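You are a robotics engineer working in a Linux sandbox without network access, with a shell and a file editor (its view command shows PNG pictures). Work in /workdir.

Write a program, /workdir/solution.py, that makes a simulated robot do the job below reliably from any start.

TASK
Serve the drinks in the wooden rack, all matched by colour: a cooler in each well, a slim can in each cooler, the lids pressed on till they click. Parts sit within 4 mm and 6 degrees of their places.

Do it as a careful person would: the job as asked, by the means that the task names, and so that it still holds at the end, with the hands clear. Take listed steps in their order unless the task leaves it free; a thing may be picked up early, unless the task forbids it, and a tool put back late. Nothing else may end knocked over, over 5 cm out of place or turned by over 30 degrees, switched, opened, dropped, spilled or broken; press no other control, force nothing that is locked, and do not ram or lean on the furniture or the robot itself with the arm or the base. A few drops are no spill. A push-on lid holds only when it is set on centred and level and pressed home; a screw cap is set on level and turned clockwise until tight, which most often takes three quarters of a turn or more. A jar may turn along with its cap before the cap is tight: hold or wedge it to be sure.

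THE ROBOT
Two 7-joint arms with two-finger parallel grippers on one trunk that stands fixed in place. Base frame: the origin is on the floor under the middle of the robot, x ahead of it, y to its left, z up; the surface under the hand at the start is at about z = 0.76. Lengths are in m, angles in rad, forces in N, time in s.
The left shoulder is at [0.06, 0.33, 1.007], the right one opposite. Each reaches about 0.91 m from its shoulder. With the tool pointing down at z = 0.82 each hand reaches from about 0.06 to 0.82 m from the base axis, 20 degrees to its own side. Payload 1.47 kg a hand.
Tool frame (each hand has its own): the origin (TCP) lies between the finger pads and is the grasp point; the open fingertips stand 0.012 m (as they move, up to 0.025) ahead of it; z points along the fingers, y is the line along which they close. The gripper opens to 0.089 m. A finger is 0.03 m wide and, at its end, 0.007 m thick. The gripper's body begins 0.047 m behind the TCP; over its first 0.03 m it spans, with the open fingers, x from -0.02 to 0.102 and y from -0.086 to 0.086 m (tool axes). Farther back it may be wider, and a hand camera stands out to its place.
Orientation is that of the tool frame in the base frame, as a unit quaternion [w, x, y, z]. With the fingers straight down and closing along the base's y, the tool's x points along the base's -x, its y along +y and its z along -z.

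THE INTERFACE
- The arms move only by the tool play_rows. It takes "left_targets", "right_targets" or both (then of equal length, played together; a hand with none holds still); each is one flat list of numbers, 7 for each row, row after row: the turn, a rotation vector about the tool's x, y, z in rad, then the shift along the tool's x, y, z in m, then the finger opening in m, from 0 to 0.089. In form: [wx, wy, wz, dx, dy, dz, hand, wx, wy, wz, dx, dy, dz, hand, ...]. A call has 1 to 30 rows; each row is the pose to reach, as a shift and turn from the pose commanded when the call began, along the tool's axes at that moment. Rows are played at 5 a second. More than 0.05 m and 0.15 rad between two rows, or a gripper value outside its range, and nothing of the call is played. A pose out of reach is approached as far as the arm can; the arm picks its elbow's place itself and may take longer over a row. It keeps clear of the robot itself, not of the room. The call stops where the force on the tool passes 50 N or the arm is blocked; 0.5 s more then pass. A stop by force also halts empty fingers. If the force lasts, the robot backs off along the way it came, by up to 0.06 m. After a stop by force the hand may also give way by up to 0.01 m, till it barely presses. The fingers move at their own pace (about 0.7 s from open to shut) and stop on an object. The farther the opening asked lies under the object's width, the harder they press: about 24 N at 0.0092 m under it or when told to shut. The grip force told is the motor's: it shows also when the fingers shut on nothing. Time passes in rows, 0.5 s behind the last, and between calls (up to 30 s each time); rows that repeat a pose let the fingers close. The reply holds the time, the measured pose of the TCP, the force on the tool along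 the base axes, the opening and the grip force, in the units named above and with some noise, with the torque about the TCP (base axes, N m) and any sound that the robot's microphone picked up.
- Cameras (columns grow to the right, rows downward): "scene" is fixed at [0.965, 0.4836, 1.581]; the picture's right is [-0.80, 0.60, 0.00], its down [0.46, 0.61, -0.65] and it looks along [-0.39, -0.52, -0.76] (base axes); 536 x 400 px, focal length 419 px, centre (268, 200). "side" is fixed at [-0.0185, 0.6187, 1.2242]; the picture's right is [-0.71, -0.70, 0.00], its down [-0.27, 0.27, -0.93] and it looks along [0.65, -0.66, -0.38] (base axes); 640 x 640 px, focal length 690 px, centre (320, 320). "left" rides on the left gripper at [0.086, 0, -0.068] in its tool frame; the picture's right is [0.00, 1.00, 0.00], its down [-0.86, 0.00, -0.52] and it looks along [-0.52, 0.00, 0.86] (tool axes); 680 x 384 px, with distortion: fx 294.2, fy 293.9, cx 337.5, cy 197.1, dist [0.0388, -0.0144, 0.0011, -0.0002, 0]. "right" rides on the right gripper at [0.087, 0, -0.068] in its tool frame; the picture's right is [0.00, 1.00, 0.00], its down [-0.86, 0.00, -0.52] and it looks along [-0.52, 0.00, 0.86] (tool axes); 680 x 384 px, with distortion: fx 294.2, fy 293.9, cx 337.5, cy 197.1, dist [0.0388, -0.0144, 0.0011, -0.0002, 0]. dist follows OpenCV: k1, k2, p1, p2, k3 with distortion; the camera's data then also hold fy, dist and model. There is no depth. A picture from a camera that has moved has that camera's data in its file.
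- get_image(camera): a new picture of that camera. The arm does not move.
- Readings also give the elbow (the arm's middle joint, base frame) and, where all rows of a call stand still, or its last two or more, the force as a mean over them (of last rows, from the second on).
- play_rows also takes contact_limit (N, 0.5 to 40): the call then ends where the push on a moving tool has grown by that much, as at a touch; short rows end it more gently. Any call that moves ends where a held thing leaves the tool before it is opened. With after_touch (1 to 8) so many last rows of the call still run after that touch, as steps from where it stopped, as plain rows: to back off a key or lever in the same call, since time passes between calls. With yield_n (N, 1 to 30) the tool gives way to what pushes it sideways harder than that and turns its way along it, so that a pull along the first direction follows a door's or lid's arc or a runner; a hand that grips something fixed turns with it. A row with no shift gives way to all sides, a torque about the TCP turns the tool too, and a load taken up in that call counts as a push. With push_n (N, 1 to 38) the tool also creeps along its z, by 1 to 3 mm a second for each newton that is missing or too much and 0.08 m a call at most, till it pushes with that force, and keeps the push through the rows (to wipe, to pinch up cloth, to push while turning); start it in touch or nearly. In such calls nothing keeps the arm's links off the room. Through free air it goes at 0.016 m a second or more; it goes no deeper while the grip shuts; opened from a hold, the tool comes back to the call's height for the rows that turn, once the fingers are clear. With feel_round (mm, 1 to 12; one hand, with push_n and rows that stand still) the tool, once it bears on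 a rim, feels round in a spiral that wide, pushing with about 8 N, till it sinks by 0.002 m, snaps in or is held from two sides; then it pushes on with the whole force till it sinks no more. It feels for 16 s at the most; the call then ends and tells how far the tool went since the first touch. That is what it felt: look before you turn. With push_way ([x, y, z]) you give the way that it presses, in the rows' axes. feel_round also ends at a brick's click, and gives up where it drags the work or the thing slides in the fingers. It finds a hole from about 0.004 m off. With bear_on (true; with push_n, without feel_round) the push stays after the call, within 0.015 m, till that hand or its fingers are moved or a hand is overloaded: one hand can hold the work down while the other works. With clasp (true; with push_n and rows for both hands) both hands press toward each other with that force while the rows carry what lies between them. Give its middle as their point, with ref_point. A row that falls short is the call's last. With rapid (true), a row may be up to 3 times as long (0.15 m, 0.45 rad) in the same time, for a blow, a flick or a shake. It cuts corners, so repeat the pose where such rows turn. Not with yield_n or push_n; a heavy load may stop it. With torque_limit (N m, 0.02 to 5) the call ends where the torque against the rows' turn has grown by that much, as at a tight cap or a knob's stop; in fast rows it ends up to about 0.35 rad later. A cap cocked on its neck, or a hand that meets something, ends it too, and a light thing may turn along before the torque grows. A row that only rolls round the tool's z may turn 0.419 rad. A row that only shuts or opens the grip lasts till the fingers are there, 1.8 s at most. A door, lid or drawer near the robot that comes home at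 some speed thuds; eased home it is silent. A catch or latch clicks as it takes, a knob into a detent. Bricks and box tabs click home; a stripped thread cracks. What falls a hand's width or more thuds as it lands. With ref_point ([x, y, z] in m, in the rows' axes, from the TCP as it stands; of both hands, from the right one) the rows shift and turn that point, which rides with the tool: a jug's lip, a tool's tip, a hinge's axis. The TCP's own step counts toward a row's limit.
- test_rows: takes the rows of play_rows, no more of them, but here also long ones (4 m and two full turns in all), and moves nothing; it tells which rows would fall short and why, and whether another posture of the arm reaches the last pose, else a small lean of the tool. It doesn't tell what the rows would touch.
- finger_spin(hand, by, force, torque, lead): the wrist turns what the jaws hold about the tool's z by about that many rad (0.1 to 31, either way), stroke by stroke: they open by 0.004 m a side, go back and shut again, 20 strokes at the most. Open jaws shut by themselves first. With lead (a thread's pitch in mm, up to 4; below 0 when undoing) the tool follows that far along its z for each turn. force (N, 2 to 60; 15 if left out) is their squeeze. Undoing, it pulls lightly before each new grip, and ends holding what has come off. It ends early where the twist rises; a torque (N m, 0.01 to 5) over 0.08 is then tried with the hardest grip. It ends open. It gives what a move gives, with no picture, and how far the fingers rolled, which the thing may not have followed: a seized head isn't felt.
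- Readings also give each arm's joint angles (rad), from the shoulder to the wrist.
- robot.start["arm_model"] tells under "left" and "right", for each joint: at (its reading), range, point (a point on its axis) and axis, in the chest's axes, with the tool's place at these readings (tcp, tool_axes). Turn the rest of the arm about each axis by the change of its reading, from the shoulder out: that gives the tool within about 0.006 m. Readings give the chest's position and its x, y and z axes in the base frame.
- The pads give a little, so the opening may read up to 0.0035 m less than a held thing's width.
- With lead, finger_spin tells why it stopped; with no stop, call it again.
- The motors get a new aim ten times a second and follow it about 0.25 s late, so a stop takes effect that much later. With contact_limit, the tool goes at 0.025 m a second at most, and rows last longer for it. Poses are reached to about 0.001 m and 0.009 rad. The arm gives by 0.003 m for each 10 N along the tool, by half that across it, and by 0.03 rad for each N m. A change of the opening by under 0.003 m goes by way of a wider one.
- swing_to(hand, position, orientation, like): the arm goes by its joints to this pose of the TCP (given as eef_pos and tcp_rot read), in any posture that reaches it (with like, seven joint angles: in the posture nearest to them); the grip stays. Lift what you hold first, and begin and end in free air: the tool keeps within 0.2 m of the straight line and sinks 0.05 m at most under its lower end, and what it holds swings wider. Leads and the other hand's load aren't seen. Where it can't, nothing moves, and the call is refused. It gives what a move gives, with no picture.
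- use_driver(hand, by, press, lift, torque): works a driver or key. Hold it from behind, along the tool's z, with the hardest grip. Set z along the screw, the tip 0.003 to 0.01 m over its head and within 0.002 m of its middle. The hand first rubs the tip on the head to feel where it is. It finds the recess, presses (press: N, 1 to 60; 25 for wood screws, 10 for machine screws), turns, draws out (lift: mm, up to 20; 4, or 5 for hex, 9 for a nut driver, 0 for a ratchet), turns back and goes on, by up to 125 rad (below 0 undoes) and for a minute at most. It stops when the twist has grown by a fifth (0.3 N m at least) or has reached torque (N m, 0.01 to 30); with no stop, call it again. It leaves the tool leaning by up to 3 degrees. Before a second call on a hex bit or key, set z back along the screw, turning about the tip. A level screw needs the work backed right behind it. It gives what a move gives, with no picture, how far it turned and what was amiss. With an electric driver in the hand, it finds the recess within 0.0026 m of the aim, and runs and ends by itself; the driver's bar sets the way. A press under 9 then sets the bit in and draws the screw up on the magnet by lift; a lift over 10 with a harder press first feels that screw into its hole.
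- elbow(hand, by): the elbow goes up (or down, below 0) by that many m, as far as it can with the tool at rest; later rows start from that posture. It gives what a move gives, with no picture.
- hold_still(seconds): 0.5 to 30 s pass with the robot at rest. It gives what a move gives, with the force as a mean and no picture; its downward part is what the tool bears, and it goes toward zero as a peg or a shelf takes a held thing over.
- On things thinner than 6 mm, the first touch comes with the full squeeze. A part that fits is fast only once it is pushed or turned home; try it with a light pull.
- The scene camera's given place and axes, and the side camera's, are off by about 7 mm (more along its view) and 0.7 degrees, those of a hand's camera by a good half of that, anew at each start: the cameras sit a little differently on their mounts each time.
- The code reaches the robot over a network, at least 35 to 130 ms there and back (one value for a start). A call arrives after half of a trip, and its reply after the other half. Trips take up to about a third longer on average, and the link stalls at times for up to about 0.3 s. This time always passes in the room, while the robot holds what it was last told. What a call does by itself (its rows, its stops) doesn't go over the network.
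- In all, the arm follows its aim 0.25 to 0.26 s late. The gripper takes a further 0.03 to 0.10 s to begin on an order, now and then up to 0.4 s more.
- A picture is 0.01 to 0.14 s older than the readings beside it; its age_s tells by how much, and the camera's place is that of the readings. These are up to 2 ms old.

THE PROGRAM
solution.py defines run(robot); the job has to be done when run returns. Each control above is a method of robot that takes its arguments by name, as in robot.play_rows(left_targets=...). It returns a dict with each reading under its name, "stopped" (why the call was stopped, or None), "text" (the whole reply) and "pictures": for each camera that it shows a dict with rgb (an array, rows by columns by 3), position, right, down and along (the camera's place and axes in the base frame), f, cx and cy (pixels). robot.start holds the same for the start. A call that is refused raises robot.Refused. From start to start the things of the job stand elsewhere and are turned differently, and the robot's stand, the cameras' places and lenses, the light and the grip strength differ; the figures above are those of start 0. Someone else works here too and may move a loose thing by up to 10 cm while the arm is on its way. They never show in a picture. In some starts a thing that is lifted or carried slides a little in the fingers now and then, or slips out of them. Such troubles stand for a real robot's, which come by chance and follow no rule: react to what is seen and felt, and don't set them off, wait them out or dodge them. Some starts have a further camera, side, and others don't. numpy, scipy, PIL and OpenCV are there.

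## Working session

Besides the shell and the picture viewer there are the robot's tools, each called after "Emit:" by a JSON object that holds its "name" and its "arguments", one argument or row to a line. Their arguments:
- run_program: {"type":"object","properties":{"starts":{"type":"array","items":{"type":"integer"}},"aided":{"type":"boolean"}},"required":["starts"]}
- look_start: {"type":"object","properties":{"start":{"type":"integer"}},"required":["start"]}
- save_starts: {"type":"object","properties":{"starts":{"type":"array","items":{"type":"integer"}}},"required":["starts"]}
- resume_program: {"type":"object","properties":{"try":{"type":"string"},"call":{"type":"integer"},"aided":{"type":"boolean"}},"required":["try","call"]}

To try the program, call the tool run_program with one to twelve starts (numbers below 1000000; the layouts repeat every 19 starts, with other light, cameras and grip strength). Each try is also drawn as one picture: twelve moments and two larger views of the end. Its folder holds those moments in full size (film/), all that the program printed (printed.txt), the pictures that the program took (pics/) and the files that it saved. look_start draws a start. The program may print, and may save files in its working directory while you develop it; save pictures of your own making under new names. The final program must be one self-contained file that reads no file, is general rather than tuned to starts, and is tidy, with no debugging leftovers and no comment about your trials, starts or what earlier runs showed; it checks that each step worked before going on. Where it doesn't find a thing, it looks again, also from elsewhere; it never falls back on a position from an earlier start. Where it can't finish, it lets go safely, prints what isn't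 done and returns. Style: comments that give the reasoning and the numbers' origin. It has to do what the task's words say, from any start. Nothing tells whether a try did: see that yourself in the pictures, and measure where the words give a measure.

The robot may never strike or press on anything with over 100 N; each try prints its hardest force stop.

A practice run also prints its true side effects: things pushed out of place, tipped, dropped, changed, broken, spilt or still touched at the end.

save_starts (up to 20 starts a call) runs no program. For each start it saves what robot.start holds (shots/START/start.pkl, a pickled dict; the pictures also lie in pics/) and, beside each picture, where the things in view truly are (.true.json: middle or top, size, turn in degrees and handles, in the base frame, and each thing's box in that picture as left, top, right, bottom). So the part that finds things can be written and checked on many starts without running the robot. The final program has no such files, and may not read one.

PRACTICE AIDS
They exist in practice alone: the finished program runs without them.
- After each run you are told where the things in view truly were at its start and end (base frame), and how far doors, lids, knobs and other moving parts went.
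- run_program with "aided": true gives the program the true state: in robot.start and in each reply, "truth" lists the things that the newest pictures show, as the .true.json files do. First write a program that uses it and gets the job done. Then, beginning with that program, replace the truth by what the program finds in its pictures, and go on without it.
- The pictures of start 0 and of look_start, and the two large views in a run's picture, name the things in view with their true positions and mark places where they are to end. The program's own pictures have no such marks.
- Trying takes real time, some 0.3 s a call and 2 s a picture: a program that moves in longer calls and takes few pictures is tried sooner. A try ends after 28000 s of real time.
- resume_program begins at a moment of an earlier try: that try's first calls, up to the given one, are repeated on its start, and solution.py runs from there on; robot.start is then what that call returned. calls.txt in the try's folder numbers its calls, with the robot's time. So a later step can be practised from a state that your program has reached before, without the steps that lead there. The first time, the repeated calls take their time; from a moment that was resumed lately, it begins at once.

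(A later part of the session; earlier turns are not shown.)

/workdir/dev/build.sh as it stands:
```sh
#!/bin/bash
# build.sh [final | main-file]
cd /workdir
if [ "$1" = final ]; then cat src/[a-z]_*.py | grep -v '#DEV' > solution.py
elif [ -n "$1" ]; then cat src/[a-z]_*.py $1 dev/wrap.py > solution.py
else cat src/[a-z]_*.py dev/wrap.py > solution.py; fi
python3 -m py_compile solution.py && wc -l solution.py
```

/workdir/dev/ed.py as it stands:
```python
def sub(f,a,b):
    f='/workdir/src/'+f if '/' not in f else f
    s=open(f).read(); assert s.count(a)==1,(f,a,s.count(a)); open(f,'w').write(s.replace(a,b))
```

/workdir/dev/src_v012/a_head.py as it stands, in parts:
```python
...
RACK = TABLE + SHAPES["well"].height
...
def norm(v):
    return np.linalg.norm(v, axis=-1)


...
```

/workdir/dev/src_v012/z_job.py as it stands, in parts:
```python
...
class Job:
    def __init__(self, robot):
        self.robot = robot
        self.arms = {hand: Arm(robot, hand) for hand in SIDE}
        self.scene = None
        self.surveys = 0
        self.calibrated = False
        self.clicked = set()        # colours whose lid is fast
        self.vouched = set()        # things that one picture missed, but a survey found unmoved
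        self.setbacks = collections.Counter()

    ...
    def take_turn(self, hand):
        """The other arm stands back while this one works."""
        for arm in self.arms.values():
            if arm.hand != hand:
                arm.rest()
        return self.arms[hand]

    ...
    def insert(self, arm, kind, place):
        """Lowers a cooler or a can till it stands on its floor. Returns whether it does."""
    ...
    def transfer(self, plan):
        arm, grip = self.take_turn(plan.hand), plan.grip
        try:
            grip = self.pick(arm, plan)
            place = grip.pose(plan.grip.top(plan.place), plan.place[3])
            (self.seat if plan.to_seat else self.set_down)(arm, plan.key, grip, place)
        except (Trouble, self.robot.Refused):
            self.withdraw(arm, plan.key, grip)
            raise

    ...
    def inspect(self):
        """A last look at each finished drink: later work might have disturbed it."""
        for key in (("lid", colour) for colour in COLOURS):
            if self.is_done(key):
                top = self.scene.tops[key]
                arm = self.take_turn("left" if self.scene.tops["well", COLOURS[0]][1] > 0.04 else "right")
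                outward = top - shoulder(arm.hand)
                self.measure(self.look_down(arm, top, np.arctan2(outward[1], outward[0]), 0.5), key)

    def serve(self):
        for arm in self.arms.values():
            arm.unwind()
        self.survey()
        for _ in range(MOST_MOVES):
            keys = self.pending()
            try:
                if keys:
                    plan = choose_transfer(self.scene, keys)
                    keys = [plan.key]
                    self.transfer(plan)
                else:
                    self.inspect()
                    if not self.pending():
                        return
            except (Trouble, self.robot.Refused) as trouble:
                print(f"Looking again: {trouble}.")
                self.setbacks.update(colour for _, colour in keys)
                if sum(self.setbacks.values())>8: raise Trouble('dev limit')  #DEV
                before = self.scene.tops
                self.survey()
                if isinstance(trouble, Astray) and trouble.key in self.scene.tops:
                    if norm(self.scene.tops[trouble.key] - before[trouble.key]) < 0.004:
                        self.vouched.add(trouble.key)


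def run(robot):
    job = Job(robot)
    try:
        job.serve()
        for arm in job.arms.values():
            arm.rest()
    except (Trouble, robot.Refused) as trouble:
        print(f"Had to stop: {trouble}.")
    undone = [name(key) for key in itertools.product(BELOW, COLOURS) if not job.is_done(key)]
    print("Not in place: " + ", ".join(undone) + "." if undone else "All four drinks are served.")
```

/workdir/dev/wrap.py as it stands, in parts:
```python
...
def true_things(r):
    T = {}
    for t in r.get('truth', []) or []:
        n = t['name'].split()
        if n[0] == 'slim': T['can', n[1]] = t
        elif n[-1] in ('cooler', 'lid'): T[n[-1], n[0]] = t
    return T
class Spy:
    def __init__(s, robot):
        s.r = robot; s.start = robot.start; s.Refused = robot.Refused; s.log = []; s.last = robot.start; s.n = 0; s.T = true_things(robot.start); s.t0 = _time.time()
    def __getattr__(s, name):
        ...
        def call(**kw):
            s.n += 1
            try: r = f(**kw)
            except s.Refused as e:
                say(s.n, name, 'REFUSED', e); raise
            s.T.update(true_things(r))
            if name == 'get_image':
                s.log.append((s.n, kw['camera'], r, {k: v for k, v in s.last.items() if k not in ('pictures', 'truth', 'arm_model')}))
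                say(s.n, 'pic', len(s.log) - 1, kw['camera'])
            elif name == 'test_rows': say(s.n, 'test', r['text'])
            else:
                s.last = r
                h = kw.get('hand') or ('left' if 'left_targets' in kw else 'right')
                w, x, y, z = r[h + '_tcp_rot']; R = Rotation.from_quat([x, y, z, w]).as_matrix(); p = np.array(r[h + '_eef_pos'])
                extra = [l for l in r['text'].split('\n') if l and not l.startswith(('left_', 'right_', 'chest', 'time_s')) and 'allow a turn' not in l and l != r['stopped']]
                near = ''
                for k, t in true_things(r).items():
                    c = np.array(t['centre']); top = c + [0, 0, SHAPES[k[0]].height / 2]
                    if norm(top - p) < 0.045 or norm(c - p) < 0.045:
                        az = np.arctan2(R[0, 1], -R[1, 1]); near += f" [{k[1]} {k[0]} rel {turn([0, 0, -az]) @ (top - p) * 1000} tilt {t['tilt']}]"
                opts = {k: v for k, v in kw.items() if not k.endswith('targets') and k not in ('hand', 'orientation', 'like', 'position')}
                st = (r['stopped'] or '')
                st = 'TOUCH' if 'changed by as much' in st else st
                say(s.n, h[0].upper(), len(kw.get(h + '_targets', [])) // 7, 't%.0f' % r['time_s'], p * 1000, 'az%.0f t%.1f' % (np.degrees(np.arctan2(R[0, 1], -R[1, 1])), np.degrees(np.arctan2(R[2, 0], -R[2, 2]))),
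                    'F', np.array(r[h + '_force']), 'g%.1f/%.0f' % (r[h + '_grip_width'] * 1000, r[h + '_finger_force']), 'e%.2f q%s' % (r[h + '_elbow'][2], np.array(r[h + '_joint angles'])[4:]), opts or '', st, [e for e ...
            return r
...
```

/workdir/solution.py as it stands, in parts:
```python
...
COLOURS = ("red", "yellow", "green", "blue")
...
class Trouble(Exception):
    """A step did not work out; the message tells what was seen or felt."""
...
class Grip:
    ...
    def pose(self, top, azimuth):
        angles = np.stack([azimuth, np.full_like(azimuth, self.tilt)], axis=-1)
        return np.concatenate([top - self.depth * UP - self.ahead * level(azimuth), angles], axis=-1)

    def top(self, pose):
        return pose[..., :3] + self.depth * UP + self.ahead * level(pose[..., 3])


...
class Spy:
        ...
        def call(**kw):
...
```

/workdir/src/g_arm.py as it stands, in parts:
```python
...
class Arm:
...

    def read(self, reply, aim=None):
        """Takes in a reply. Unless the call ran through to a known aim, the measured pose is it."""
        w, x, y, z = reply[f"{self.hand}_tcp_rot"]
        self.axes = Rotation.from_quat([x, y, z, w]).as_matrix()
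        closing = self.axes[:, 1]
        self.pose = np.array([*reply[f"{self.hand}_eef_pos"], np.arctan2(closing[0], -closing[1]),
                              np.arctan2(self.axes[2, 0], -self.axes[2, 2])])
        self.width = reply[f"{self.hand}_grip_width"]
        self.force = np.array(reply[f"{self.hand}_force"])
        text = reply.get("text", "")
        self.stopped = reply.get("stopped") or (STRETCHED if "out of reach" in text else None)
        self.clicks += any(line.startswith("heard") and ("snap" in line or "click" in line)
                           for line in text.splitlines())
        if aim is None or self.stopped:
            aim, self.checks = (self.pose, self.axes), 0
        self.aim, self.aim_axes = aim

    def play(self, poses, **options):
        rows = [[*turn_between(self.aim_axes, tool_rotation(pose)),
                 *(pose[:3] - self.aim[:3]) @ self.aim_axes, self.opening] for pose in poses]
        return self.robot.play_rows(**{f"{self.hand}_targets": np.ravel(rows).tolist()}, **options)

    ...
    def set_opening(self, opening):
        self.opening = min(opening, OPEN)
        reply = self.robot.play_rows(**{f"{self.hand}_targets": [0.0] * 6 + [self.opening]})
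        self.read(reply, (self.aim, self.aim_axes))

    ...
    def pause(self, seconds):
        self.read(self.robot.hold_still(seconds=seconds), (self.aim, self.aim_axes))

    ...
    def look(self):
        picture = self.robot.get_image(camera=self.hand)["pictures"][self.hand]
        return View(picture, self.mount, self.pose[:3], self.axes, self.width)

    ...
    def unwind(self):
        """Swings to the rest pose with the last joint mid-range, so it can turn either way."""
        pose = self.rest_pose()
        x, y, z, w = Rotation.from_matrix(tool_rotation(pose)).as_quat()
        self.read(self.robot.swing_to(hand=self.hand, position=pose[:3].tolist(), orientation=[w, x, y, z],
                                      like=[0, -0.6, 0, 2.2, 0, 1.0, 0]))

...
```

```bash
cd /workdir; for r in 013_start117 014_start112 015_start111; do echo == $r; sed -e "s/, 'push_way': \[[^]]*\]//" runs/$r/log.txt | cut -c1-290; done
```

```text
== 013_start117
[ 692.1 -278.4  874.9   80.9  350. ] 0.06
1 R 3 t353 [ 694.1 -282.6  860.5] az8 t20.5 F [-1.8  9.6  4.9] g60.0/27 e1.24 q[-0.3  0.5  0.1] {'push_n': 12, 'feel_round': 4}  ['the right tool went since the first touch: [0.0021, -0.0047, 0.0007]']  [yellow cooler rel [-2.   0.9  2.5] tilt 3]
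2 R 4 t354 [ 694.  -283.   860.5] az8 t20.8 F [-0.7  0.2  0.8] g60.0/28 e1.24 q[-0.3  0.5  0.1] {'contact_limit': 2} TOUCH   [yellow cooler rel [-1.8  1.3  2.5] tilt 3]
3 R 1 t355 [ 694.  -283.1  860.4] az8 t20.8 F [0.  0.3 0.2] g74.8/0 e1.24 q[-0.3  0.5  0.1]     [yellow cooler rel [-2.7  2.5  1.6] tilt 0]
4 R 7 t357 [ 694.2 -282.8  892.9] az8 t20.8 F [ 0.2 -0.5  0.5] g74.8/0 e1.25 q[-0.3  0.5  0.1] {'contact_limit': 8}    [yellow cooler rel [ -2.9   2.2 -30.9] tilt 0]
   e [ 0.2  0.2 -0.6 -1.3  0.7] roll -3.7
5 R 4 t359 [ 695.4 -283.2  922.9] az8 t20.8 F [-0.1 -0.4  0.2] g74.8/0 e1.26 q[-0.2  0.6  0.1]    
   e [ 1.4 -0.2 -0.6 -1.3  0.7] roll -3.7
real time 65 cpu 1
== 014_start112
[794.  -81.8 941.9 324.2 404.1] 0.0553
1 R 3 t422 [795.2 -81.5 938.5] az18 t24.1 F [-1.8  0.3 12.2] g55.3/24 e1.15 q[-0.5  0.9  0.2] {'push_n': 20}  ['heard: snap']  [green can rel [ -1.3  -0.1 -25.5] tilt 1] [green lid rel [ -0.    0.5 -14.5] tilt 1]
2 R 4 t424 [795.2 -81.5 938.7] az18 t24.0 F [-0.2  0.5  2. ] g55.3/24 e1.15 q[-0.5  0.9  0.2] {'contact_limit': 2} TOUCH   [green can rel [ -1.3  -0.1 -25.7] tilt 1] [green lid rel [ -0.    0.5 -14.7] tilt 1]
3 R 1 t425 [794.1 -81.7 937.7] az18 t23.2 F [0.3 0.  0.8] g69.8/0 e1.15 q[-0.5  0.9  0.2]     [green can rel [ -1.1   0.1 -24.7] tilt 0] [green lid rel [ -1.1   0.1 -13.7] tilt 0]
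4 R 7 t427 [795.1 -81.2 970.4] az18 t23.2 F [-0.8 -0.2  0.2] g69.8/0 e1.15 q[-0.5  1.   0.2] {'contact_limit': 8}   
   e [ -0.1   0.3  -1.3   0.1 -13.7] roll 6.8
5 R 4 t428 [ 794.9  -81.1 1000.4] az18 t23.2 F [ 0.  -0.6  0.6] g69.8/0 e1.14 q[-0.5  1.1  0.2]    
   e [ -0.3   0.4  -1.3   0.1 -13.7] roll 6.8
real time 12 cpu 1
== 015_start111
[733.9  72.3 849.7 670.5 353.4] 0.0602
1 R 27 t234 [ 620.3 -220.7 1021.1] az11 t20.0 F [-1.   0.1 -0.8] g60.2/28 e1.29 q[-0.   0.8  0. ]     [yellow cooler rel [-1.3 -0.   3.9] tilt 0]
   e [ 0.3 -0.7  3.1 -1.1 -4.2] roll 2.5
real time 8 cpu 1
```

```bash
cd /workdir/dev; python3 - <<'E'
from ed import sub
sub('g_arm.py','''    def read(self, reply, aim=None):''','''    def call(self, control, **arguments):
        try:
            return getattr(self.robot, control)(**arguments)
        except self.robot.Refused as refusal:
            raise Trouble(f"the robot refused {control} ({refusal})") from None

    def read(self, reply, aim=None):''')
sub('g_arm.py','''return self.robot.play_rows(**{f"{self.hand}_targets": np.ravel(rows).tolist()}, **options)''','''return self.call("play_rows", **{f"{self.hand}_targets": np.ravel(rows).tolist()}, **options)''')
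sub('g_arm.py','''reply = self.robot.play_rows(**{f"{self.hand}_targets": [0.0] * 6 + [self.opening]})''','''reply = self.call("play_rows", **{f"{self.hand}_targets": [0.0] * 6 + [self.opening]})''')
sub('g_arm.py','self.robot.hold_still(seconds=seconds)','self.call("hold_still", seconds=seconds)')
sub('g_arm.py','self.robot.get_image(camera=self.hand)','self.call("get_image", camera=self.hand)')
sub('g_arm.py','''self.robot.swing_to(hand=self.hand, position=pose[:3].tolist(), orientation=[w, x, y, z],
                                      like=[0, -0.6, 0, 2.2, 0, 1.0, 0]))''','''self.call("swing_to", hand=self.hand, position=pose[:3].tolist(),
                            orientation=[w, x, y, z], like=[0, -0.6, 0, 2.2, 0, 1.0, 0]))''')
sub('z_job.py','''        self.robot = robot
''','')
sub('z_job.py','except (Trouble, self.robot.Refused):','except Trouble:')
sub('z_job.py','except (Trouble, self.robot.Refused) as trouble:','except Trouble as trouble:')
sub('z_job.py','except (Trouble, robot.Refused) as trouble:','except Trouble as trouble:')
sub('z_job.py','''self.take_turn("left" if self.scene.tops["well", COLOURS[0]][1] > 0.04 else "right")''','''self.take_turn("left" if top[1] > 0.05 else "right")''')
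E
cd ..; dev/build.sh final; grep -nE "say\(|TRUE|SPY|truth" solution.py; cp solution.py dev/final_016.py
```

```text
1299 solution.py
```

Emit:
{"name": "run_program", "arguments": {
  "starts": [200,201,202,203,204,205,206,207,208,209]
}}

```text
start 200: the program ran to its end; ended at 755 s after 380 calls; force stops 0; side effects: none; picture: runs/016_start200/film.png
truly, at the start (base frame, m): drinks rack middle [0.755, -0.237, 0.777], turned -88.0 degrees; red can cooler middle [0.54, 0.108, 0.809], turned -91.0 degrees; slim red can middle [0.63, -0.073, 0.832], turned -111.0 degrees; yellow can cooler middle [0.723, 0.016, 0.809], turned -91.0 degrees; slim yellow can middle [0.539, 0.018, 0.832], turned -97.0 degrees; green can cooler middle [0.632, 0.107, 0.809], turned -91.0 degrees; slim green can middle [0.539, -0.141, 0.827], turned 68.0 degrees; blue can cooler middle [0.722, -0.074, 0.809], turned -91.0 degrees; slim blue can middle [0.647, 0.017, 0.832], turned 79.0 degrees; red can lid middle [0.724, 0.106, 0.773], turned -91.0 degrees; yellow can lid middle [0.734, 0.186, 0.773], turned -11.0 degrees; green can lid middle [0.531, 0.186, 0.773], turned 73.0 degrees; blue can lid middle [0.633, 0.197, 0.773], turned -91.0 degrees; salt shaker middle [0.59, -0.31, 0.804], turned -90.0 degrees; popcorn bowl middle [0.715, 0.387, 0.825], turned -90.0 degrees
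truly, at the end (base frame, m): drinks rack middle [0.755, -0.237, 0.777], turned -89.0 degrees; red can cooler middle [0.707, -0.191, 0.818], turned -143.0 degrees; slim red can middle [0.707, -0.192, 0.846], turned -130.0 degrees; yellow can cooler middle [0.709, -0.286, 0.818], turned -100.0 degrees; slim yellow can middle [0.71, -0.286, 0.846], turned -123.0 degrees; green can cooler middle [0.803, -0.188, 0.818], turned -65.0 degrees; slim green can middle [0.803, -0.188, 0.846], turned 58.0 degrees; blue can cooler middle [0.806, -0.285, 0.818], turned -124.0 degrees; slim blue can middle [0.806, -0.285, 0.846], turned 44.0 degrees; red can lid middle [0.707, -0.192, 0.916], turned -134.0 degrees; yellow can lid middle [0.71, -0.286, 0.916], turned -22.0 degrees; green can lid middle [0.803, -0.188, 0.916], turned 43.0 degrees; blue can lid middle [0.806, -0.285, 0.916], turned -121.0 degrees; salt shaker middle [0.59, -0.31, 0.804], turned -90.0 degrees; tumbler middle [0.61, -0.45, 0.806], turned -90.0 degrees
truly, parts that move: selector tape button slides from 0 (shut) to 3 (open) mm: -0 at the start, -0 to -0 on the way, -0 at the end; selector second input button slides from 0 (shut) to 3 (open) mm: -0 at the start, -0 to -0 on the way, -0 at the end; selector third input button slides from 0 (shut) to 3 (open) mm: -0 at the start, -0 to -0 on the way, -0 at the end; orange can ring pull turns from 0 (shut) to 100 (open) degrees: -0 at the start, -0 to -0 on the way, -0 at the end; cassette slot flap turns from 0 (shut) to 90 (open) degrees: -0 at the start, -0 to -0 on the way, -0 at the end; sound switch slides from 0 (shut) to 7 (open) mm: 0 at the start, 0 to 0 on the way, 0 at the end; television power button slides from 0 (shut) to 3 (open) mm: -0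 at the start, -0 to -0 on the way, -0 at the end; recorder counter reset button slides from 0 (shut) to 2 (open) mm: -0 at the start, -0 to -0 on the way, -0 at the end
Looking again: the right hand lost what it held.
Looking again: the right hand lost what it held.
All four drinks are served.

start 201: the program ran to its end; ended at 605 s after 271 calls; force stops 0; side effects: none; picture: runs/016_start201/film.png
truly, at the start (base frame, m): drinks rack middle [0.742, -0.186, 0.777], turned -88.0 degrees; red can cooler middle [0.563, 0.155, 0.809], turned -90.0 degrees; slim red can middle [0.655, -0.025, 0.832], turned -110.0 degrees; yellow can cooler middle [0.747, 0.065, 0.809], turned -90.0 degrees; slim yellow can middle [0.563, 0.065, 0.832], turned -96.0 degrees; green can cooler middle [0.655, 0.155, 0.809], turned -90.0 degrees; slim green can middle [0.563, -0.025, 0.832], turned -82.0 degrees; blue can cooler middle [0.858, -0.006, 0.804], turned -99.0 degrees; slim blue can middle [0.648, 0.073, 0.832], turned 65.0 degrees; red can lid middle [0.747, 0.155, 0.773], turned -90.0 degrees; yellow can lid middle [0.747, 0.245, 0.773], turned -90.0 degrees; green can lid middle [0.579, 0.253, 0.773], turned 73.0 degrees; blue can lid middle [0.655, 0.245, 0.773], turned -90.0 degrees; salt shaker middle [0.59, -0.26, 0.804], turned -90.0 degrees; tumbler middle [0.61, -0.4, 0.806], turned -90.0 degrees
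truly, at the end (base frame, m): drinks rack middle [0.74, -0.186, 0.777], turned -88.0 degrees; red can cooler middle [0.689, -0.141, 0.818], turned -79.0 degrees; slim red can middle [0.689, -0.141, 0.846], turned -128.0 degrees; yellow can cooler middle [0.694, -0.237, 0.818], turned -107.0 degrees; slim yellow can middle [0.694, -0.238, 0.846], turned -126.0 degrees; green can cooler middle [0.787, -0.136, 0.818], turned -123.0 degrees; slim green can middle [0.787, -0.137, 0.846], turned -121.0 degrees; blue can cooler middle [0.79, -0.232, 0.818], turned -94.0 degrees; slim blue can middle [0.791, -0.232, 0.846], turned 31.0 degrees; red can lid middle [0.689, -0.141, 0.916], turned -91.0 degrees; yellow can lid middle [0.694, -0.238, 0.916], turned -170.0 degrees; green can lid middle [0.787, -0.137, 0.916], turned 94.0 degrees; blue can lid middle [0.791, -0.232, 0.916], turned -119.0 degrees; salt shaker middle [0.59, -0.26, 0.804], turned -90.0 degrees; tumbler middle [0.61, -0.4, 0.806], turned -90.0 degrees
truly, parts that move: selector sixth input button slides from 0 (shut) to 3 (open) mm: -0 at the start, -0 to -0 on the way, -0 at the end; tracking knob turns from -90 (shut) to 90 (open) degrees: -0 at the start, -0 to -0 on the way, -0 at the end; orange can ring pull turns from 0 (shut) to 100 (open) degrees: -0 at the start, -0 to -0 on the way, -0 at the end; key lock switch slides from 0 (shut) to 7 (open) mm: 0 at the start, 0 to 0 on the way, 0 at the end
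All four drinks are served.

start 202: the program ran to its end; ended at 550 s after 267 calls; force stops 0; side effects: none; picture: runs/016_start202/film.png
truly, at the start (base frame, m): drinks rack middle [0.745, -0.18, 0.777], turned -90.0 degrees; red can cooler middle [0.574, 0.143, 0.809], turned -104.0 degrees; slim red can middle [0.655, -0.025, 0.832], turned -110.0 degrees; yellow can cooler middle [0.747, 0.065, 0.809], turned -90.0 degrees; slim yellow can middle [0.563, 0.065, 0.832], turned -96.0 degrees; green can cooler middle [0.655, 0.155, 0.809], turned -90.0 degrees; slim green can middle [0.563, -0.025, 0.832], turned -82.0 degrees; blue can cooler middle [0.859, -0.013, 0.804], turned -127.0 degrees; slim blue can middle [0.664, 0.057, 0.832], turned 85.0 degrees; red can lid middle [0.747, 0.155, 0.773], turned -90.0 degrees; yellow can lid middle [0.747, 0.245, 0.773], turned -90.0 degrees; green can lid middle [0.582, 0.251, 0.773], turned -93.0 degrees; blue can lid middle [0.672, 0.247, 0.773], turned 95.0 degrees; salt shaker middle [0.59, -0.26, 0.804], turned -90.0 degrees; tumbler middle [0.61, -0.4, 0.806], turned -90.0 degrees; serving tray middle [0.655, 0.11, 0.764], turned -90.0 degrees
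truly, at the end (base frame, m): drinks rack middle [0.745, -0.18, 0.777], turned -90.0 degrees; red can cooler middle [0.697, -0.132, 0.818], turned -107.0 degrees; slim red can middle [0.697, -0.131, 0.846], turned -90.0 degrees; yellow can cooler middle [0.698, -0.229, 0.818], turned -111.0 degrees; slim yellow can middle [0.698, -0.229, 0.846], turned -125.0 degrees; green can cooler middle [0.794, -0.132, 0.818], turned -129.0 degrees; slim green can middle [0.794, -0.132, 0.846], turned -136.0 degrees; blue can cooler middle [0.794, -0.228, 0.818], turned -118.0 degrees; slim blue can middle [0.794, -0.228, 0.846], turned 46.0 degrees; red can lid middle [0.697, -0.131, 0.916], turned -89.0 degrees; yellow can lid middle [0.698, -0.229, 0.916], turned -169.0 degrees; green can lid middle [0.794, -0.132, 0.916], turned -80.0 degrees; blue can lid middle [0.794, -0.228, 0.916], turned 74.0 degrees; salt shaker middle [0.59, -0.26, 0.804], turned -90.0 degrees; tumbler middle [0.61, -0.4, 0.806], turned -90.0 degrees
truly, parts that move: selector second input button slides from 0 (shut) to 3 (open) mm: -0 at the start, -0 to -0 on the way, -0 at the end; selector third input button slides from 0 (shut) to 3 (open) mm: -0 at the start, -0 to -0 on the way, -0 at the end; selector sixth input button slides from 0 (shut) to 3 (open) mm: -0 at the start, -0 to -0 on the way, -0 at the end; orange can ring pull turns from 0 (shut) to 100 (open) degrees: -0 at the start, -0 to -0 on the way, -0 at the end; selector fifth input button slides from 0 (shut) to 3 (open) mm: -0 at the start, -0 to -0 on the way, -0 at the end; sound switch slides from 0 (shut) to 7 (open) mm: 0 at the start, 0 to 0 on the way, 0 at the end; repeat switch slides from 0 (shut) to 7 (open) mm: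 0 at the start, 0 to 0 on the way, 0 at the end; key lock switch slides from 0 (shut) to 7 (open) mm: 0 at the start, 0 to 0 on the way, 0 at the end
All four drinks are served.

start 203: the program ran to its end; ended at 679 s after 319 calls; force stops 0; side effects: none; picture: runs/016_start203/film.png
truly, at the start (base frame, m): drinks rack middle [0.745, -0.182, 0.777], turned -90.0 degrees; red can cooler middle [0.552, 0.163, 0.809], turned -91.0 degrees; slim red can middle [0.615, -0.004, 0.832], turned 90.0 degrees; yellow can cooler middle [0.843, -0.015, 0.804], turned -19.0 degrees; slim yellow can middle [0.55, 0.073, 0.832], turned -97.0 degrees; green can cooler middle [0.644, 0.162, 0.809], turned -91.0 degrees; slim green can middle [0.531, -0.027, 0.832], turned 134.0 degrees; blue can cooler middle [0.733, -0.02, 0.809], turned -91.0 degrees; slim blue can middle [0.678, 0.084, 0.832], turned 88.0 degrees; red can lid middle [0.719, 0.171, 0.773], turned -84.0 degrees; yellow can lid middle [0.737, 0.25, 0.773], turned -91.0 degrees; green can lid middle [0.553, 0.253, 0.773], turned -91.0 degrees; blue can lid middle [0.658, 0.248, 0.773], turned -1.0 degrees; serving tray middle [0.643, 0.117, 0.764], turned -91.0 degrees; salt shaker middle [0.59, -0.26, 0.804], turned -90.0 degrees
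truly, at the end (base frame, m): drinks rack middle [0.745, -0.182, 0.777], turned -90.0 degrees; red can cooler middle [0.698, -0.133, 0.818], turned -139.0 degrees; slim red can middle [0.699, -0.133, 0.846], turned 106.0 degrees; yellow can cooler middle [0.697, -0.229, 0.818], turned -18.0 degrees; slim yellow can middle [0.697, -0.229, 0.846], turned -130.0 degrees; green can cooler middle [0.794, -0.134, 0.818], turned -72.0 degrees; slim green can middle [0.795, -0.134, 0.846], turned 124.0 degrees; blue can cooler middle [0.792, -0.231, 0.818], turned -123.0 degrees; slim blue can middle [0.792, -0.231, 0.846], turned 62.0 degrees; red can lid middle [0.699, -0.133, 0.916], turned -69.0 degrees; yellow can lid middle [0.697, -0.229, 0.916], turned -163.0 degrees; green can lid middle [0.795, -0.134, 0.916], turned -87.0 degrees; blue can lid middle [0.792, -0.231, 0.916], turned -35.0 degrees; salt shaker middle [0.59, -0.26, 0.804], turned -90.0 degrees; tumbler middle [0.61, -0.4, 0.806], turned -90.0 degrees
truly, parts that move: orange can ring pull turns from 0 (shut) to 100 (open) degrees: -0 at the start, -0 to -0 on the way, -0 at the end; cassette slot flap turns from 0 (shut) to 90 (open) degrees: -0 at the start, -0 to -0 on the way, -0 at the end; tracking knob turns from -90 (shut) to 90 (open) degrees: -0 at the start, -0 to -0 on the way, -0 at the end; sound switch slides from 0 (shut) to 7 (open) mm: 0 at the start, 0 to 0 on the way, 0 at the end; repeat switch slides from 0 (shut) to 7 (open) mm: 0 at the start, 0 to 0 on the way, 0 at the end; key lock switch slides from 0 (shut) to 7 (open) mm: 0 at the start, 0 to 0 on the way, 0 at the end
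Looking again: the red cooler does not show where it should be.
All four drinks are served.

start 204: the program ran to its end; ended at 716 s after 341 calls; force stops 0; side effects: none; picture: runs/016_start204/film.png
truly, at the start (base frame, m): drinks rack middle [0.749, -0.184, 0.777], turned -86.0 degrees; red can cooler middle [0.549, 0.168, 0.809], turned -91.0 degrees; slim red can middle [0.667, -0.029, 0.832], turned 84.0 degrees; yellow can cooler middle [0.731, 0.074, 0.809], turned -91.0 degrees; slim yellow can middle [0.547, 0.078, 0.832], turned -97.0 degrees; green can cooler middle [0.641, 0.166, 0.809], turned -91.0 degrees; slim green can middle [0.577, -0.101, 0.827], turned 82.0 degrees; blue can cooler middle [0.881, -0.015, 0.804], turned 143.0 degrees; slim blue can middle [0.639, 0.076, 0.832], turned -69.0 degrees; red can lid middle [0.733, 0.164, 0.773], turned -91.0 degrees; yellow can lid middle [0.734, 0.254, 0.773], turned -91.0 degrees; green can lid middle [0.551, 0.258, 0.773], turned -91.0 degrees; blue can lid middle [0.661, 0.255, 0.773], turned -96.0 degrees; serving tray middle [0.64, 0.121, 0.764], turned -91.0 degrees; salt shaker middle [0.59, -0.26, 0.804], turned -90.0 degrees; popcorn bowl middle [0.715, 0.437, 0.825], turned -90.0 degrees
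truly, at the end (base frame, m): drinks rack middle [0.748, -0.184, 0.777], turned -86.0 degrees; red can cooler middle [0.696, -0.139, 0.818], turned -97.0 degrees; slim red can middle [0.696, -0.14, 0.846], turned 66.0 degrees; yellow can cooler middle [0.705, -0.235, 0.818], turned -121.0 degrees; slim yellow can middle [0.705, -0.236, 0.846], turned -129.0 degrees; green can cooler middle [0.793, -0.132, 0.818], turned -120.0 degrees; slim green can middle [0.793, -0.132, 0.846], turned 35.0 degrees; blue can cooler middle [0.8, -0.228, 0.818], turned 152.0 degrees; slim blue can middle [0.801, -0.228, 0.846], turned -89.0 degrees; red can lid middle [0.696, -0.14, 0.916], turned -84.0 degrees; yellow can lid middle [0.705, -0.236, 0.916], turned 109.0 degrees; green can lid middle [0.793, -0.132, 0.916], turned -134.0 degrees; blue can lid middle [0.801, -0.228, 0.916], turned -117.0 degrees; salt shaker middle [0.59, -0.26, 0.804], turned -90.0 degrees; tumbler middle [0.61, -0.4, 0.806], turned -90.0 degrees
truly, parts that move: orange can ring pull turns from 0 (shut) to 100 (open) degrees: -0 at the start, -0 to -0 on the way, -0 at the end; cassette slot flap turns from 0 (shut) to 90 (open) degrees: -0 at the start, -0 to -0 on the way, -0 at the end; tracking knob turns from -90 (shut) to 90 (open) degrees: -0 at the start, -0 to -0 on the way, -0 at the end; sound switch slides from 0 (shut) to 7 (open) mm: 0 at the start, 0 to 0 on the way, 0 at the end; repeat switch slides from 0 (shut) to 7 (open) mm: 0 at the start, 0 to 0 on the way, 0 at the end; key lock switch slides from 0 (shut) to 7 (open) mm: 0 at the start, 0 to 0 on the way, 0 at the end
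Looking again: the right hand lost what it held.
All four drinks are served.

start 205: the program ran to its end; ended at 575 s after 281 calls; force stops 0; side effects: none; picture: runs/016_start205/film.png
truly, at the start (base frame, m): drinks rack middle [0.745, -0.13, 0.777], turned -90.0 degrees; red can cooler middle [0.563, 0.278, 0.809], turned 117.0 degrees; slim red can middle [0.655, 0.025, 0.832], turned -110.0 degrees; yellow can cooler middle [0.747, 0.115, 0.809], turned -90.0 degrees; slim yellow can middle [0.578, 0.141, 0.832], turned -171.0 degrees; green can cooler middle [0.655, 0.205, 0.809], turned -90.0 degrees; slim green can middle [0.562, 0.043, 0.832], turned 18.0 degrees; blue can cooler middle [0.747, 0.025, 0.809], turned -90.0 degrees; slim blue can middle [0.655, 0.115, 0.832], turned -68.0 degrees; red can lid middle [0.747, 0.205, 0.773], turned -90.0 degrees; yellow can lid middle [0.747, 0.295, 0.773], turned -90.0 degrees; green can lid middle [0.541, 0.43, 0.768], turned 113.0 degrees; blue can lid middle [0.655, 0.295, 0.773], turned -90.0 degrees; salt shaker middle [0.59, -0.21, 0.804], turned -90.0 degrees; tumbler middle [0.61, -0.35, 0.806], turned -90.0 degrees
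truly, at the end (base frame, m): drinks rack middle [0.745, -0.13, 0.777], turned -90.0 degrees; red can cooler middle [0.698, -0.083, 0.818], turned 67.0 degrees; slim red can middle [0.698, -0.084, 0.846], turned -97.0 degrees; yellow can cooler middle [0.698, -0.179, 0.818], turned -88.0 degrees; slim yellow can middle [0.698, -0.179, 0.846], turned 160.0 degrees; green can cooler middle [0.794, -0.083, 0.818], turned -70.0 degrees; slim green can middle [0.794, -0.083, 0.846], turned 30.0 degrees; blue can cooler middle [0.793, -0.179, 0.818], turned -121.0 degrees; slim blue can middle [0.793, -0.179, 0.846], turned -64.0 degrees; red can lid middle [0.698, -0.084, 0.916], turned -128.0 degrees; yellow can lid middle [0.698, -0.179, 0.916], turned -170.0 degrees; green can lid middle [0.794, -0.083, 0.916], turned 72.0 degrees; blue can lid middle [0.793, -0.179, 0.916], turned -153.0 degrees; tumbler middle [0.61, -0.35, 0.806], turned -90.0 degrees; salt shaker middle [0.59, -0.21, 0.804], turned -90.0 degrees
truly, parts that move: orange can ring pull turns from 0 (shut) to 100 (open) degrees: -0 at the start, -0 to -0 on the way, -0 at the end; cassette slot flap turns from 0 (shut) to 90 (open) degrees: -0 at the start, -0 to -0 on the way, -0 at the end; key lock switch slides from 0 (shut) to 7 (open) mm: 0 at the start, 0 to 0 on the way, 0 at the end
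All four drinks are served.

start 206: the program ran to its end; ended at 541 s after 265 calls; force stops 0; side effects: none; picture: runs/016_start206/film.png
truly, at the start (base frame, m): drinks rack middle [0.743, -0.183, 0.777], turned -94.0 degrees; red can cooler middle [0.549, 0.162, 0.809], turned -90.0 degrees; slim red can middle [0.641, -0.018, 0.832], turned -110.0 degrees; yellow can cooler middle [0.733, 0.072, 0.809], turned -90.0 degrees; slim yellow can middle [0.541, 0.058, 0.832], turned -5.0 degrees; green can cooler middle [0.641, 0.162, 0.809], turned -90.0 degrees; slim green can middle [0.556, -0.025, 0.832], turned 90.0 degrees; blue can cooler middle [0.733, -0.018, 0.809], turned -90.0 degrees; slim blue can middle [0.641, 0.072, 0.832], turned -68.0 degrees; red can lid middle [0.733, 0.162, 0.773], turned -90.0 degrees; yellow can lid middle [0.733, 0.252, 0.773], turned -90.0 degrees; green can lid middle [0.549, 0.252, 0.773], turned -90.0 degrees; blue can lid middle [0.641, 0.252, 0.773], turned -90.0 degrees; serving tray middle [0.641, 0.117, 0.764], turned -90.0 degrees; salt shaker middle [0.59, -0.26, 0.804], turned -90.0 degrees
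truly, at the end (base frame, m): drinks rack middle [0.743, -0.183, 0.777], turned -94.0 degrees; red can cooler middle [0.699, -0.132, 0.818], turned -148.0 degrees; slim red can middle [0.699, -0.132, 0.846], turned -106.0 degrees; yellow can cooler middle [0.693, -0.228, 0.818], turned -127.0 degrees; slim yellow can middle [0.693, -0.228, 0.846], turned -35.0 degrees; green can cooler middle [0.796, -0.139, 0.818], turned -123.0 degrees; slim green can middle [0.796, -0.139, 0.846], turned 27.0 degrees; blue can cooler middle [0.788, -0.235, 0.818], turned -134.0 degrees; slim blue can middle [0.789, -0.235, 0.846], turned -110.0 degrees; red can lid middle [0.699, -0.132, 0.916], turned -90.0 degrees; yellow can lid middle [0.693, -0.228, 0.916], turned -168.0 degrees; green can lid middle [0.796, -0.139, 0.916], turned -73.0 degrees; blue can lid middle [0.789, -0.235, 0.916], turned -121.0 degrees; salt shaker middle [0.59, -0.26, 0.804], turned -90.0 degrees; tumbler middle [0.61, -0.4, 0.806], turned -90.0 degrees
truly, parts that move: orange can ring pull turns from 0 (shut) to 100 (open) degrees: -0 at the start, -0 to -0 on the way, -0 at the end; recorder eject button slides from 0 (shut) to 2 (open) mm: -0 at the start, -0 to -0 on the way, -0 at the end; cassette slot flap turns from 0 (shut) to 90 (open) degrees: -0 at the start, -0 to -0 on the way, -0 at the end; tracking knob turns from -90 (shut) to 90 (open) degrees: -0 at the start, -0 to -0 on the way, -0 at the end; sound switch slides from 0 (shut) to 7 (open) mm: 0 at the start, 0 to 0 on the way, 0 at the end; repeat switch slides from 0 (shut) to 7 (open) mm: 0 at the start, 0 to 0 on the way, 0 at the end
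All four drinks are served.

start 207: the program ran to its end; ended at 596 s after 283 calls; force stops 0; side effects: none; picture: runs/016_start207/film.png
truly, at the start (base frame, m): drinks rack middle [0.745, -0.13, 0.777], turned -90.0 degrees; red can cooler middle [0.563, 0.205, 0.809], turned -90.0 degrees; slim red can middle [0.655, 0.025, 0.832], turned -110.0 degrees; yellow can cooler middle [0.747, 0.115, 0.809], turned -90.0 degrees; slim yellow can middle [0.563, 0.115, 0.832], turned -96.0 degrees; green can cooler middle [0.655, 0.205, 0.809], turned -90.0 degrees; slim green can middle [0.545, 0.014, 0.832], turned 70.0 degrees; blue can cooler middle [0.877, 0.025, 0.804], turned 162.0 degrees; slim blue can middle [0.655, 0.115, 0.832], turned -68.0 degrees; red can lid middle [0.747, 0.205, 0.773], turned -90.0 degrees; yellow can lid middle [0.747, 0.295, 0.773], turned -90.0 degrees; green can lid middle [0.552, 0.299, 0.773], turned 89.0 degrees; blue can lid middle [0.655, 0.295, 0.773], turned -90.0 degrees; serving tray middle [0.655, 0.16, 0.764], turned -90.0 degrees; salt shaker middle [0.59, -0.21, 0.804], turned -90.0 degrees
truly, at the end (base frame, m): drinks rack middle [0.745, -0.13, 0.777], turned -90.0 degrees; red can cooler middle [0.697, -0.083, 0.818], turned -87.0 degrees; slim red can middle [0.698, -0.084, 0.846], turned -97.0 degrees; yellow can cooler middle [0.697, -0.179, 0.818], turned -89.0 degrees; slim yellow can middle [0.698, -0.179, 0.846], turned -124.0 degrees; green can cooler middle [0.793, -0.083, 0.818], turned -70.0 degrees; slim green can middle [0.793, -0.083, 0.846], turned 16.0 degrees; blue can cooler middle [0.793, -0.179, 0.818], turned 126.0 degrees; slim blue can middle [0.794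, -0.179, 0.846], turned -101.0 degrees; red can lid middle [0.698, -0.084, 0.916], turned -128.0 degrees; yellow can lid middle [0.698, -0.179, 0.916], turned -163.0 degrees; green can lid middle [0.794, -0.083, 0.916], turned 55.0 degrees; blue can lid middle [0.794, -0.179, 0.916], turned -154.0 degrees; tumbler middle [0.61, -0.35, 0.806], turned -90.0 degrees; salt shaker middle [0.59, -0.21, 0.804], turned -90.0 degrees
truly, parts that move: orange can ring pull turns from 0 (shut) to 100 (open) degrees: -0 at the start, -0 to -0 on the way, -0 at the end; tracking knob turns from -90 (shut) to 90 (open) degrees: -0 at the start, -0 to -0 on the way, -0 at the end; cassette slot flap turns from 0 (shut) to 90 (open) degrees: -0 at the start, -0 to -0 on the way, -0 at the end; repeat switch slides from 0 (shut) to 7 (open) mm: 0 at the start, 0 to 0 on the way, 0 at the end; key lock switch slides from 0 (shut) to 7 (open) mm: 0 at the start, 0 to 0 on the way, 0 at the end
All four drinks are served.

start 208: the program ran to its end; ended at 629 s after 288 calls; force stops 0; side effects: none; picture: runs/016_start208/film.png
truly, at the start (base frame, m): drinks rack middle [0.745, -0.13, 0.777], turned -90.0 degrees; red can cooler middle [0.548, 0.214, 0.809], turned -90.0 degrees; slim red can middle [0.641, 0.034, 0.832], turned -110.0 degrees; yellow can cooler middle [0.863, 0.043, 0.804], turned -77.0 degrees; slim yellow can middle [0.549, 0.124, 0.832], turned -96.0 degrees; green can cooler middle [0.64, 0.214, 0.809], turned -90.0 degrees; slim green can middle [0.549, 0.034, 0.832], turned -82.0 degrees; blue can cooler middle [0.733, 0.034, 0.809], turned -90.0 degrees; slim blue can middle [0.619, 0.111, 0.832], turned 1.0 degrees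; red can lid middle [0.732, 0.214, 0.773], turned -90.0 degrees; yellow can lid middle [0.732, 0.304, 0.773], turned -90.0 degrees; green can lid middle [0.555, 0.286, 0.773], turned -2.0 degrees; blue can lid middle [0.64, 0.304, 0.773], turned -90.0 degrees; salt shaker middle [0.59, -0.21, 0.804], turned -90.0 degrees; serving tray middle [0.641, 0.169, 0.764], turned -90.0 degrees; tumbler middle [0.61, -0.35, 0.806], turned -90.0 degrees
truly, at the end (base frame, m): drinks rack middle [0.736, -0.132, 0.777], turned -90.0 degrees; red can cooler middle [0.689, -0.084, 0.818], turned -72.0 degrees; slim red can middle [0.689, -0.084, 0.846], turned -106.0 degrees; yellow can cooler middle [0.688, -0.18, 0.818], turned -111.0 degrees; slim yellow can middle [0.687, -0.181, 0.846], turned -125.0 degrees; green can cooler middle [0.784, -0.083, 0.818], turned -97.0 degrees; slim green can middle [0.784, -0.083, 0.846], turned -92.0 degrees; blue can cooler middle [0.784, -0.181, 0.818], turned -121.0 degrees; slim blue can middle [0.785, -0.181, 0.846], turned 42.0 degrees; red can lid middle [0.689, -0.084, 0.916], turned -83.0 degrees; yellow can lid middle [0.687, -0.181, 0.916], turned -172.0 degrees; green can lid middle [0.784, -0.083, 0.916], turned -13.0 degrees; blue can lid middle [0.785, -0.181, 0.916], turned 166.0 degrees; tumbler middle [0.61, -0.35, 0.806], turned -90.0 degrees; salt shaker middle [0.59, -0.21, 0.804], turned -90.0 degrees
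truly, parts that move: orange can ring pull turns from 0 (shut) to 100 (open) degrees: -0 at the start, -0 to -0 on the way, -0 at the end; cassette slot flap turns from 0 (shut) to 90 (open) degrees: -0 at the start, -0 to -0 on the way, -0 at the end; sound switch slides from 0 (shut) to 7 (open) mm: 0 at the start, 0 to 0 on the way, 0 at the end; repeat switch slides from 0 (shut) to 7 (open) mm: 0 at the start, 0 to 0 on the way, 0 at the end; key lock switch slides from 0 (shut) to 7 (open) mm: 0 at the start, 0 to 0 on the way, 0 at the end
All four drinks are served.

start 209: the program ran to its end; ended at 605 s after 283 calls; force stops 0; side effects: none; picture: runs/016_start209/film.png
truly, at the start (base frame, m): drinks rack middle [0.736, -0.138, 0.777], turned -91.0 degrees; red can cooler middle [0.549, 0.213, 0.809], turned -90.0 degrees; slim red can middle [0.64, 0.033, 0.832], turned -110.0 degrees; yellow can cooler middle [0.733, 0.122, 0.809], turned -90.0 degrees; slim yellow can middle [0.556, 0.106, 0.832], turned 5.0 degrees; green can cooler middle [0.641, 0.213, 0.809], turned -90.0 degrees; slim green can middle [0.545, -0.049, 0.827], turned -141.0 degrees; blue can cooler middle [0.732, 0.032, 0.809], turned -90.0 degrees; slim blue can middle [0.641, 0.123, 0.832], turned -68.0 degrees; red can lid middle [0.733, 0.212, 0.773], turned -90.0 degrees; yellow can lid middle [0.733, 0.302, 0.773], turned -90.0 degrees; green can lid middle [0.549, 0.303, 0.773], turned -90.0 degrees; blue can lid middle [0.641, 0.303, 0.773], turned -90.0 degrees; salt shaker middle [0.59, -0.21, 0.804], turned -90.0 degrees; serving tray middle [0.641, 0.168, 0.764], turned -90.0 degrees; tumbler middle [0.61, -0.35, 0.806], turned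 -90.0 degrees
truly, at the end (base frame, m): drinks rack middle [0.733, -0.136, 0.777], turned -90.0 degrees; red can cooler middle [0.685, -0.088, 0.818], turned -76.0 degrees; slim red can middle [0.685, -0.087, 0.846], turned -99.0 degrees; yellow can cooler middle [0.685, -0.184, 0.818], turned -45.0 degrees; slim yellow can middle [0.686, -0.185, 0.846], turned -24.0 degrees; green can cooler middle [0.781, -0.088, 0.818], turned -98.0 degrees; slim green can middle [0.782, -0.087, 0.846], turned -152.0 degrees; blue can cooler middle [0.781, -0.185, 0.818], turned -122.0 degrees; slim blue can middle [0.781, -0.185, 0.846], turned -103.0 degrees; red can lid middle [0.685, -0.087, 0.916], turned -113.0 degrees; yellow can lid middle [0.686, -0.185, 0.916], turned -172.0 degrees; green can lid middle [0.782, -0.087, 0.916], turned -102.0 degrees; blue can lid middle [0.781, -0.185, 0.916], turned -163.0 degrees; tumbler middle [0.61, -0.35, 0.806], turned -90.0 degrees; salt shaker middle [0.59, -0.21, 0.804], turned -90.0 degrees
truly, parts that move: orange can ring pull turns from 0 (shut) to 100 (open) degrees: -0 at the start, -0 to -0 on the way, -0 at the end; cassette slot flap turns from 0 (shut) to 90 (open) degrees: -0 at the start, -0 to -0 on the way, -0 at the end; sound switch slides from 0 (shut) to 7 (open) mm: 0 at the start, 0 to 0 on the way, 0 at the end; repeat switch slides from 0 (shut) to 7 (open) mm: 0 at the start, 0 to 0 on the way, 0 at the end
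All four drinks are served.
```

```bash
cd /workdir; ls runs/016_start208 | head; head -5 runs/016_start208/calls.txt | cut -c1-300; for r in runs/016_*; do echo == $r; grep -nE "push_n|left the tool|thud" $r/calls.txt | cut -c1-260; done
```

```text
calls.txt
film
film.png
pics
printed.txt
solution.py
1 3.5 s swing_to
2 6.9 s swing_to
3 8.4 s play_rows
4 8.5 s get_image
5 10.8 s play_rows
== runs/016_start200
== runs/016_start201
== runs/016_start202
== runs/016_start203
== runs/016_start204
== runs/016_start205
== runs/016_start206
== runs/016_start207
== runs/016_start208
== runs/016_start209
```

View /workdir/runs/016_start208/film.png

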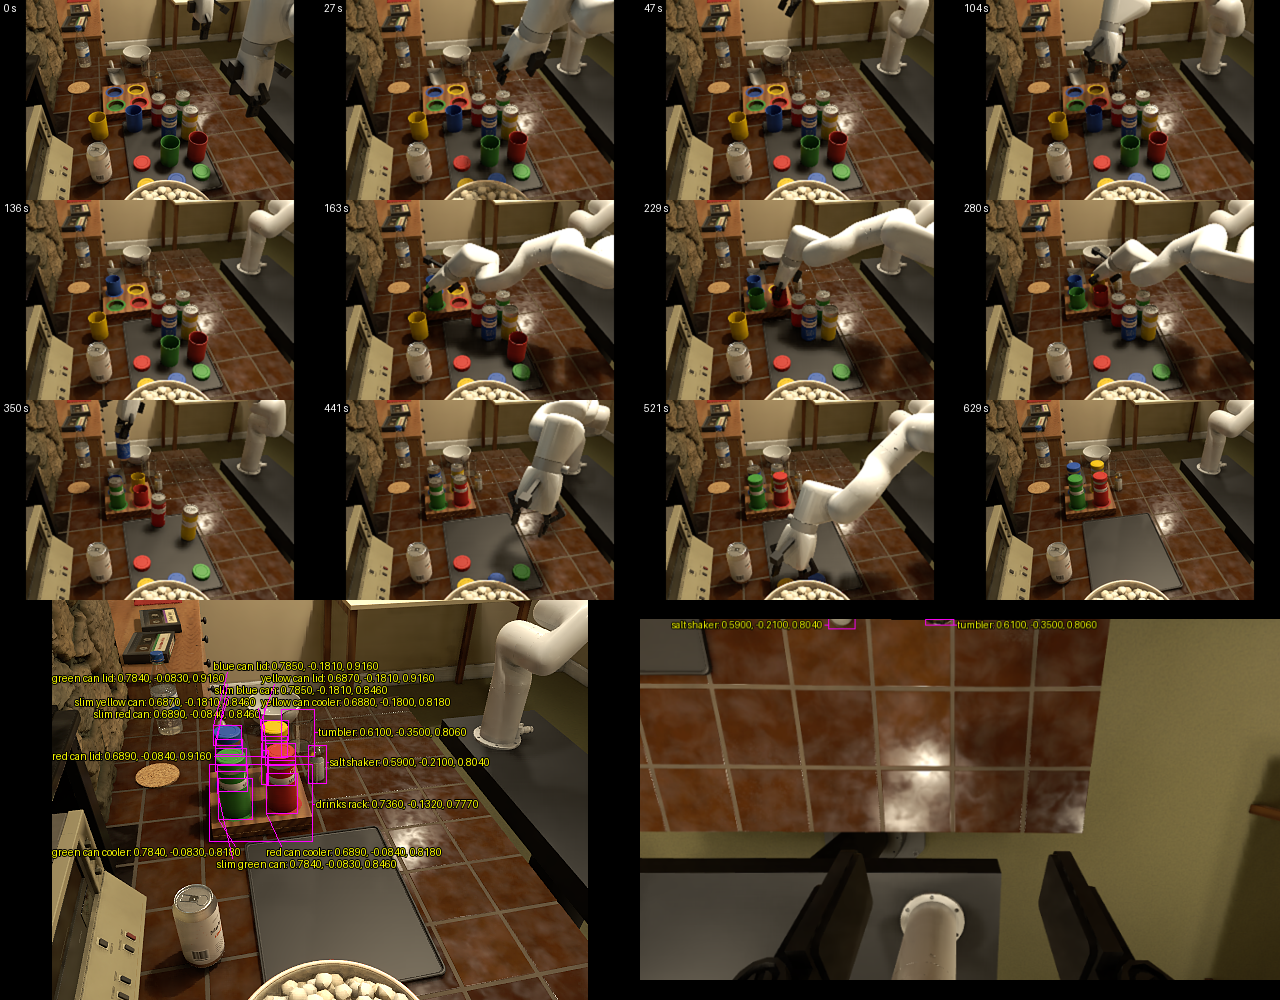

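```bash
cd /workdir; dev/build.sh; python3 - <<'E'
import sys; sys.path.insert(0,'dev')
from ed import sub
sub('/workdir/dev/wrap.py',"""                opts = {k: v""","""                for t in r.get('truth', []) or []:
                    if t['name'] == 'drinks rack':
                        c = np.array(t['centre'][:2])
                        if norm(c - getattr(s, 'rack', c + 1)) > 0.0007: near += f' RACK {c * 1000} {t["yaw"]}'; s.rack = c
                opts = {k: v""")
sub('/workdir/dev/wrap.py',"s.r = robot; s.start","s.r = robot; s.rack = np.zeros(2); s.start")
E
dev/build.sh
```

```text
1369 solution.py
1373 solution.py
```

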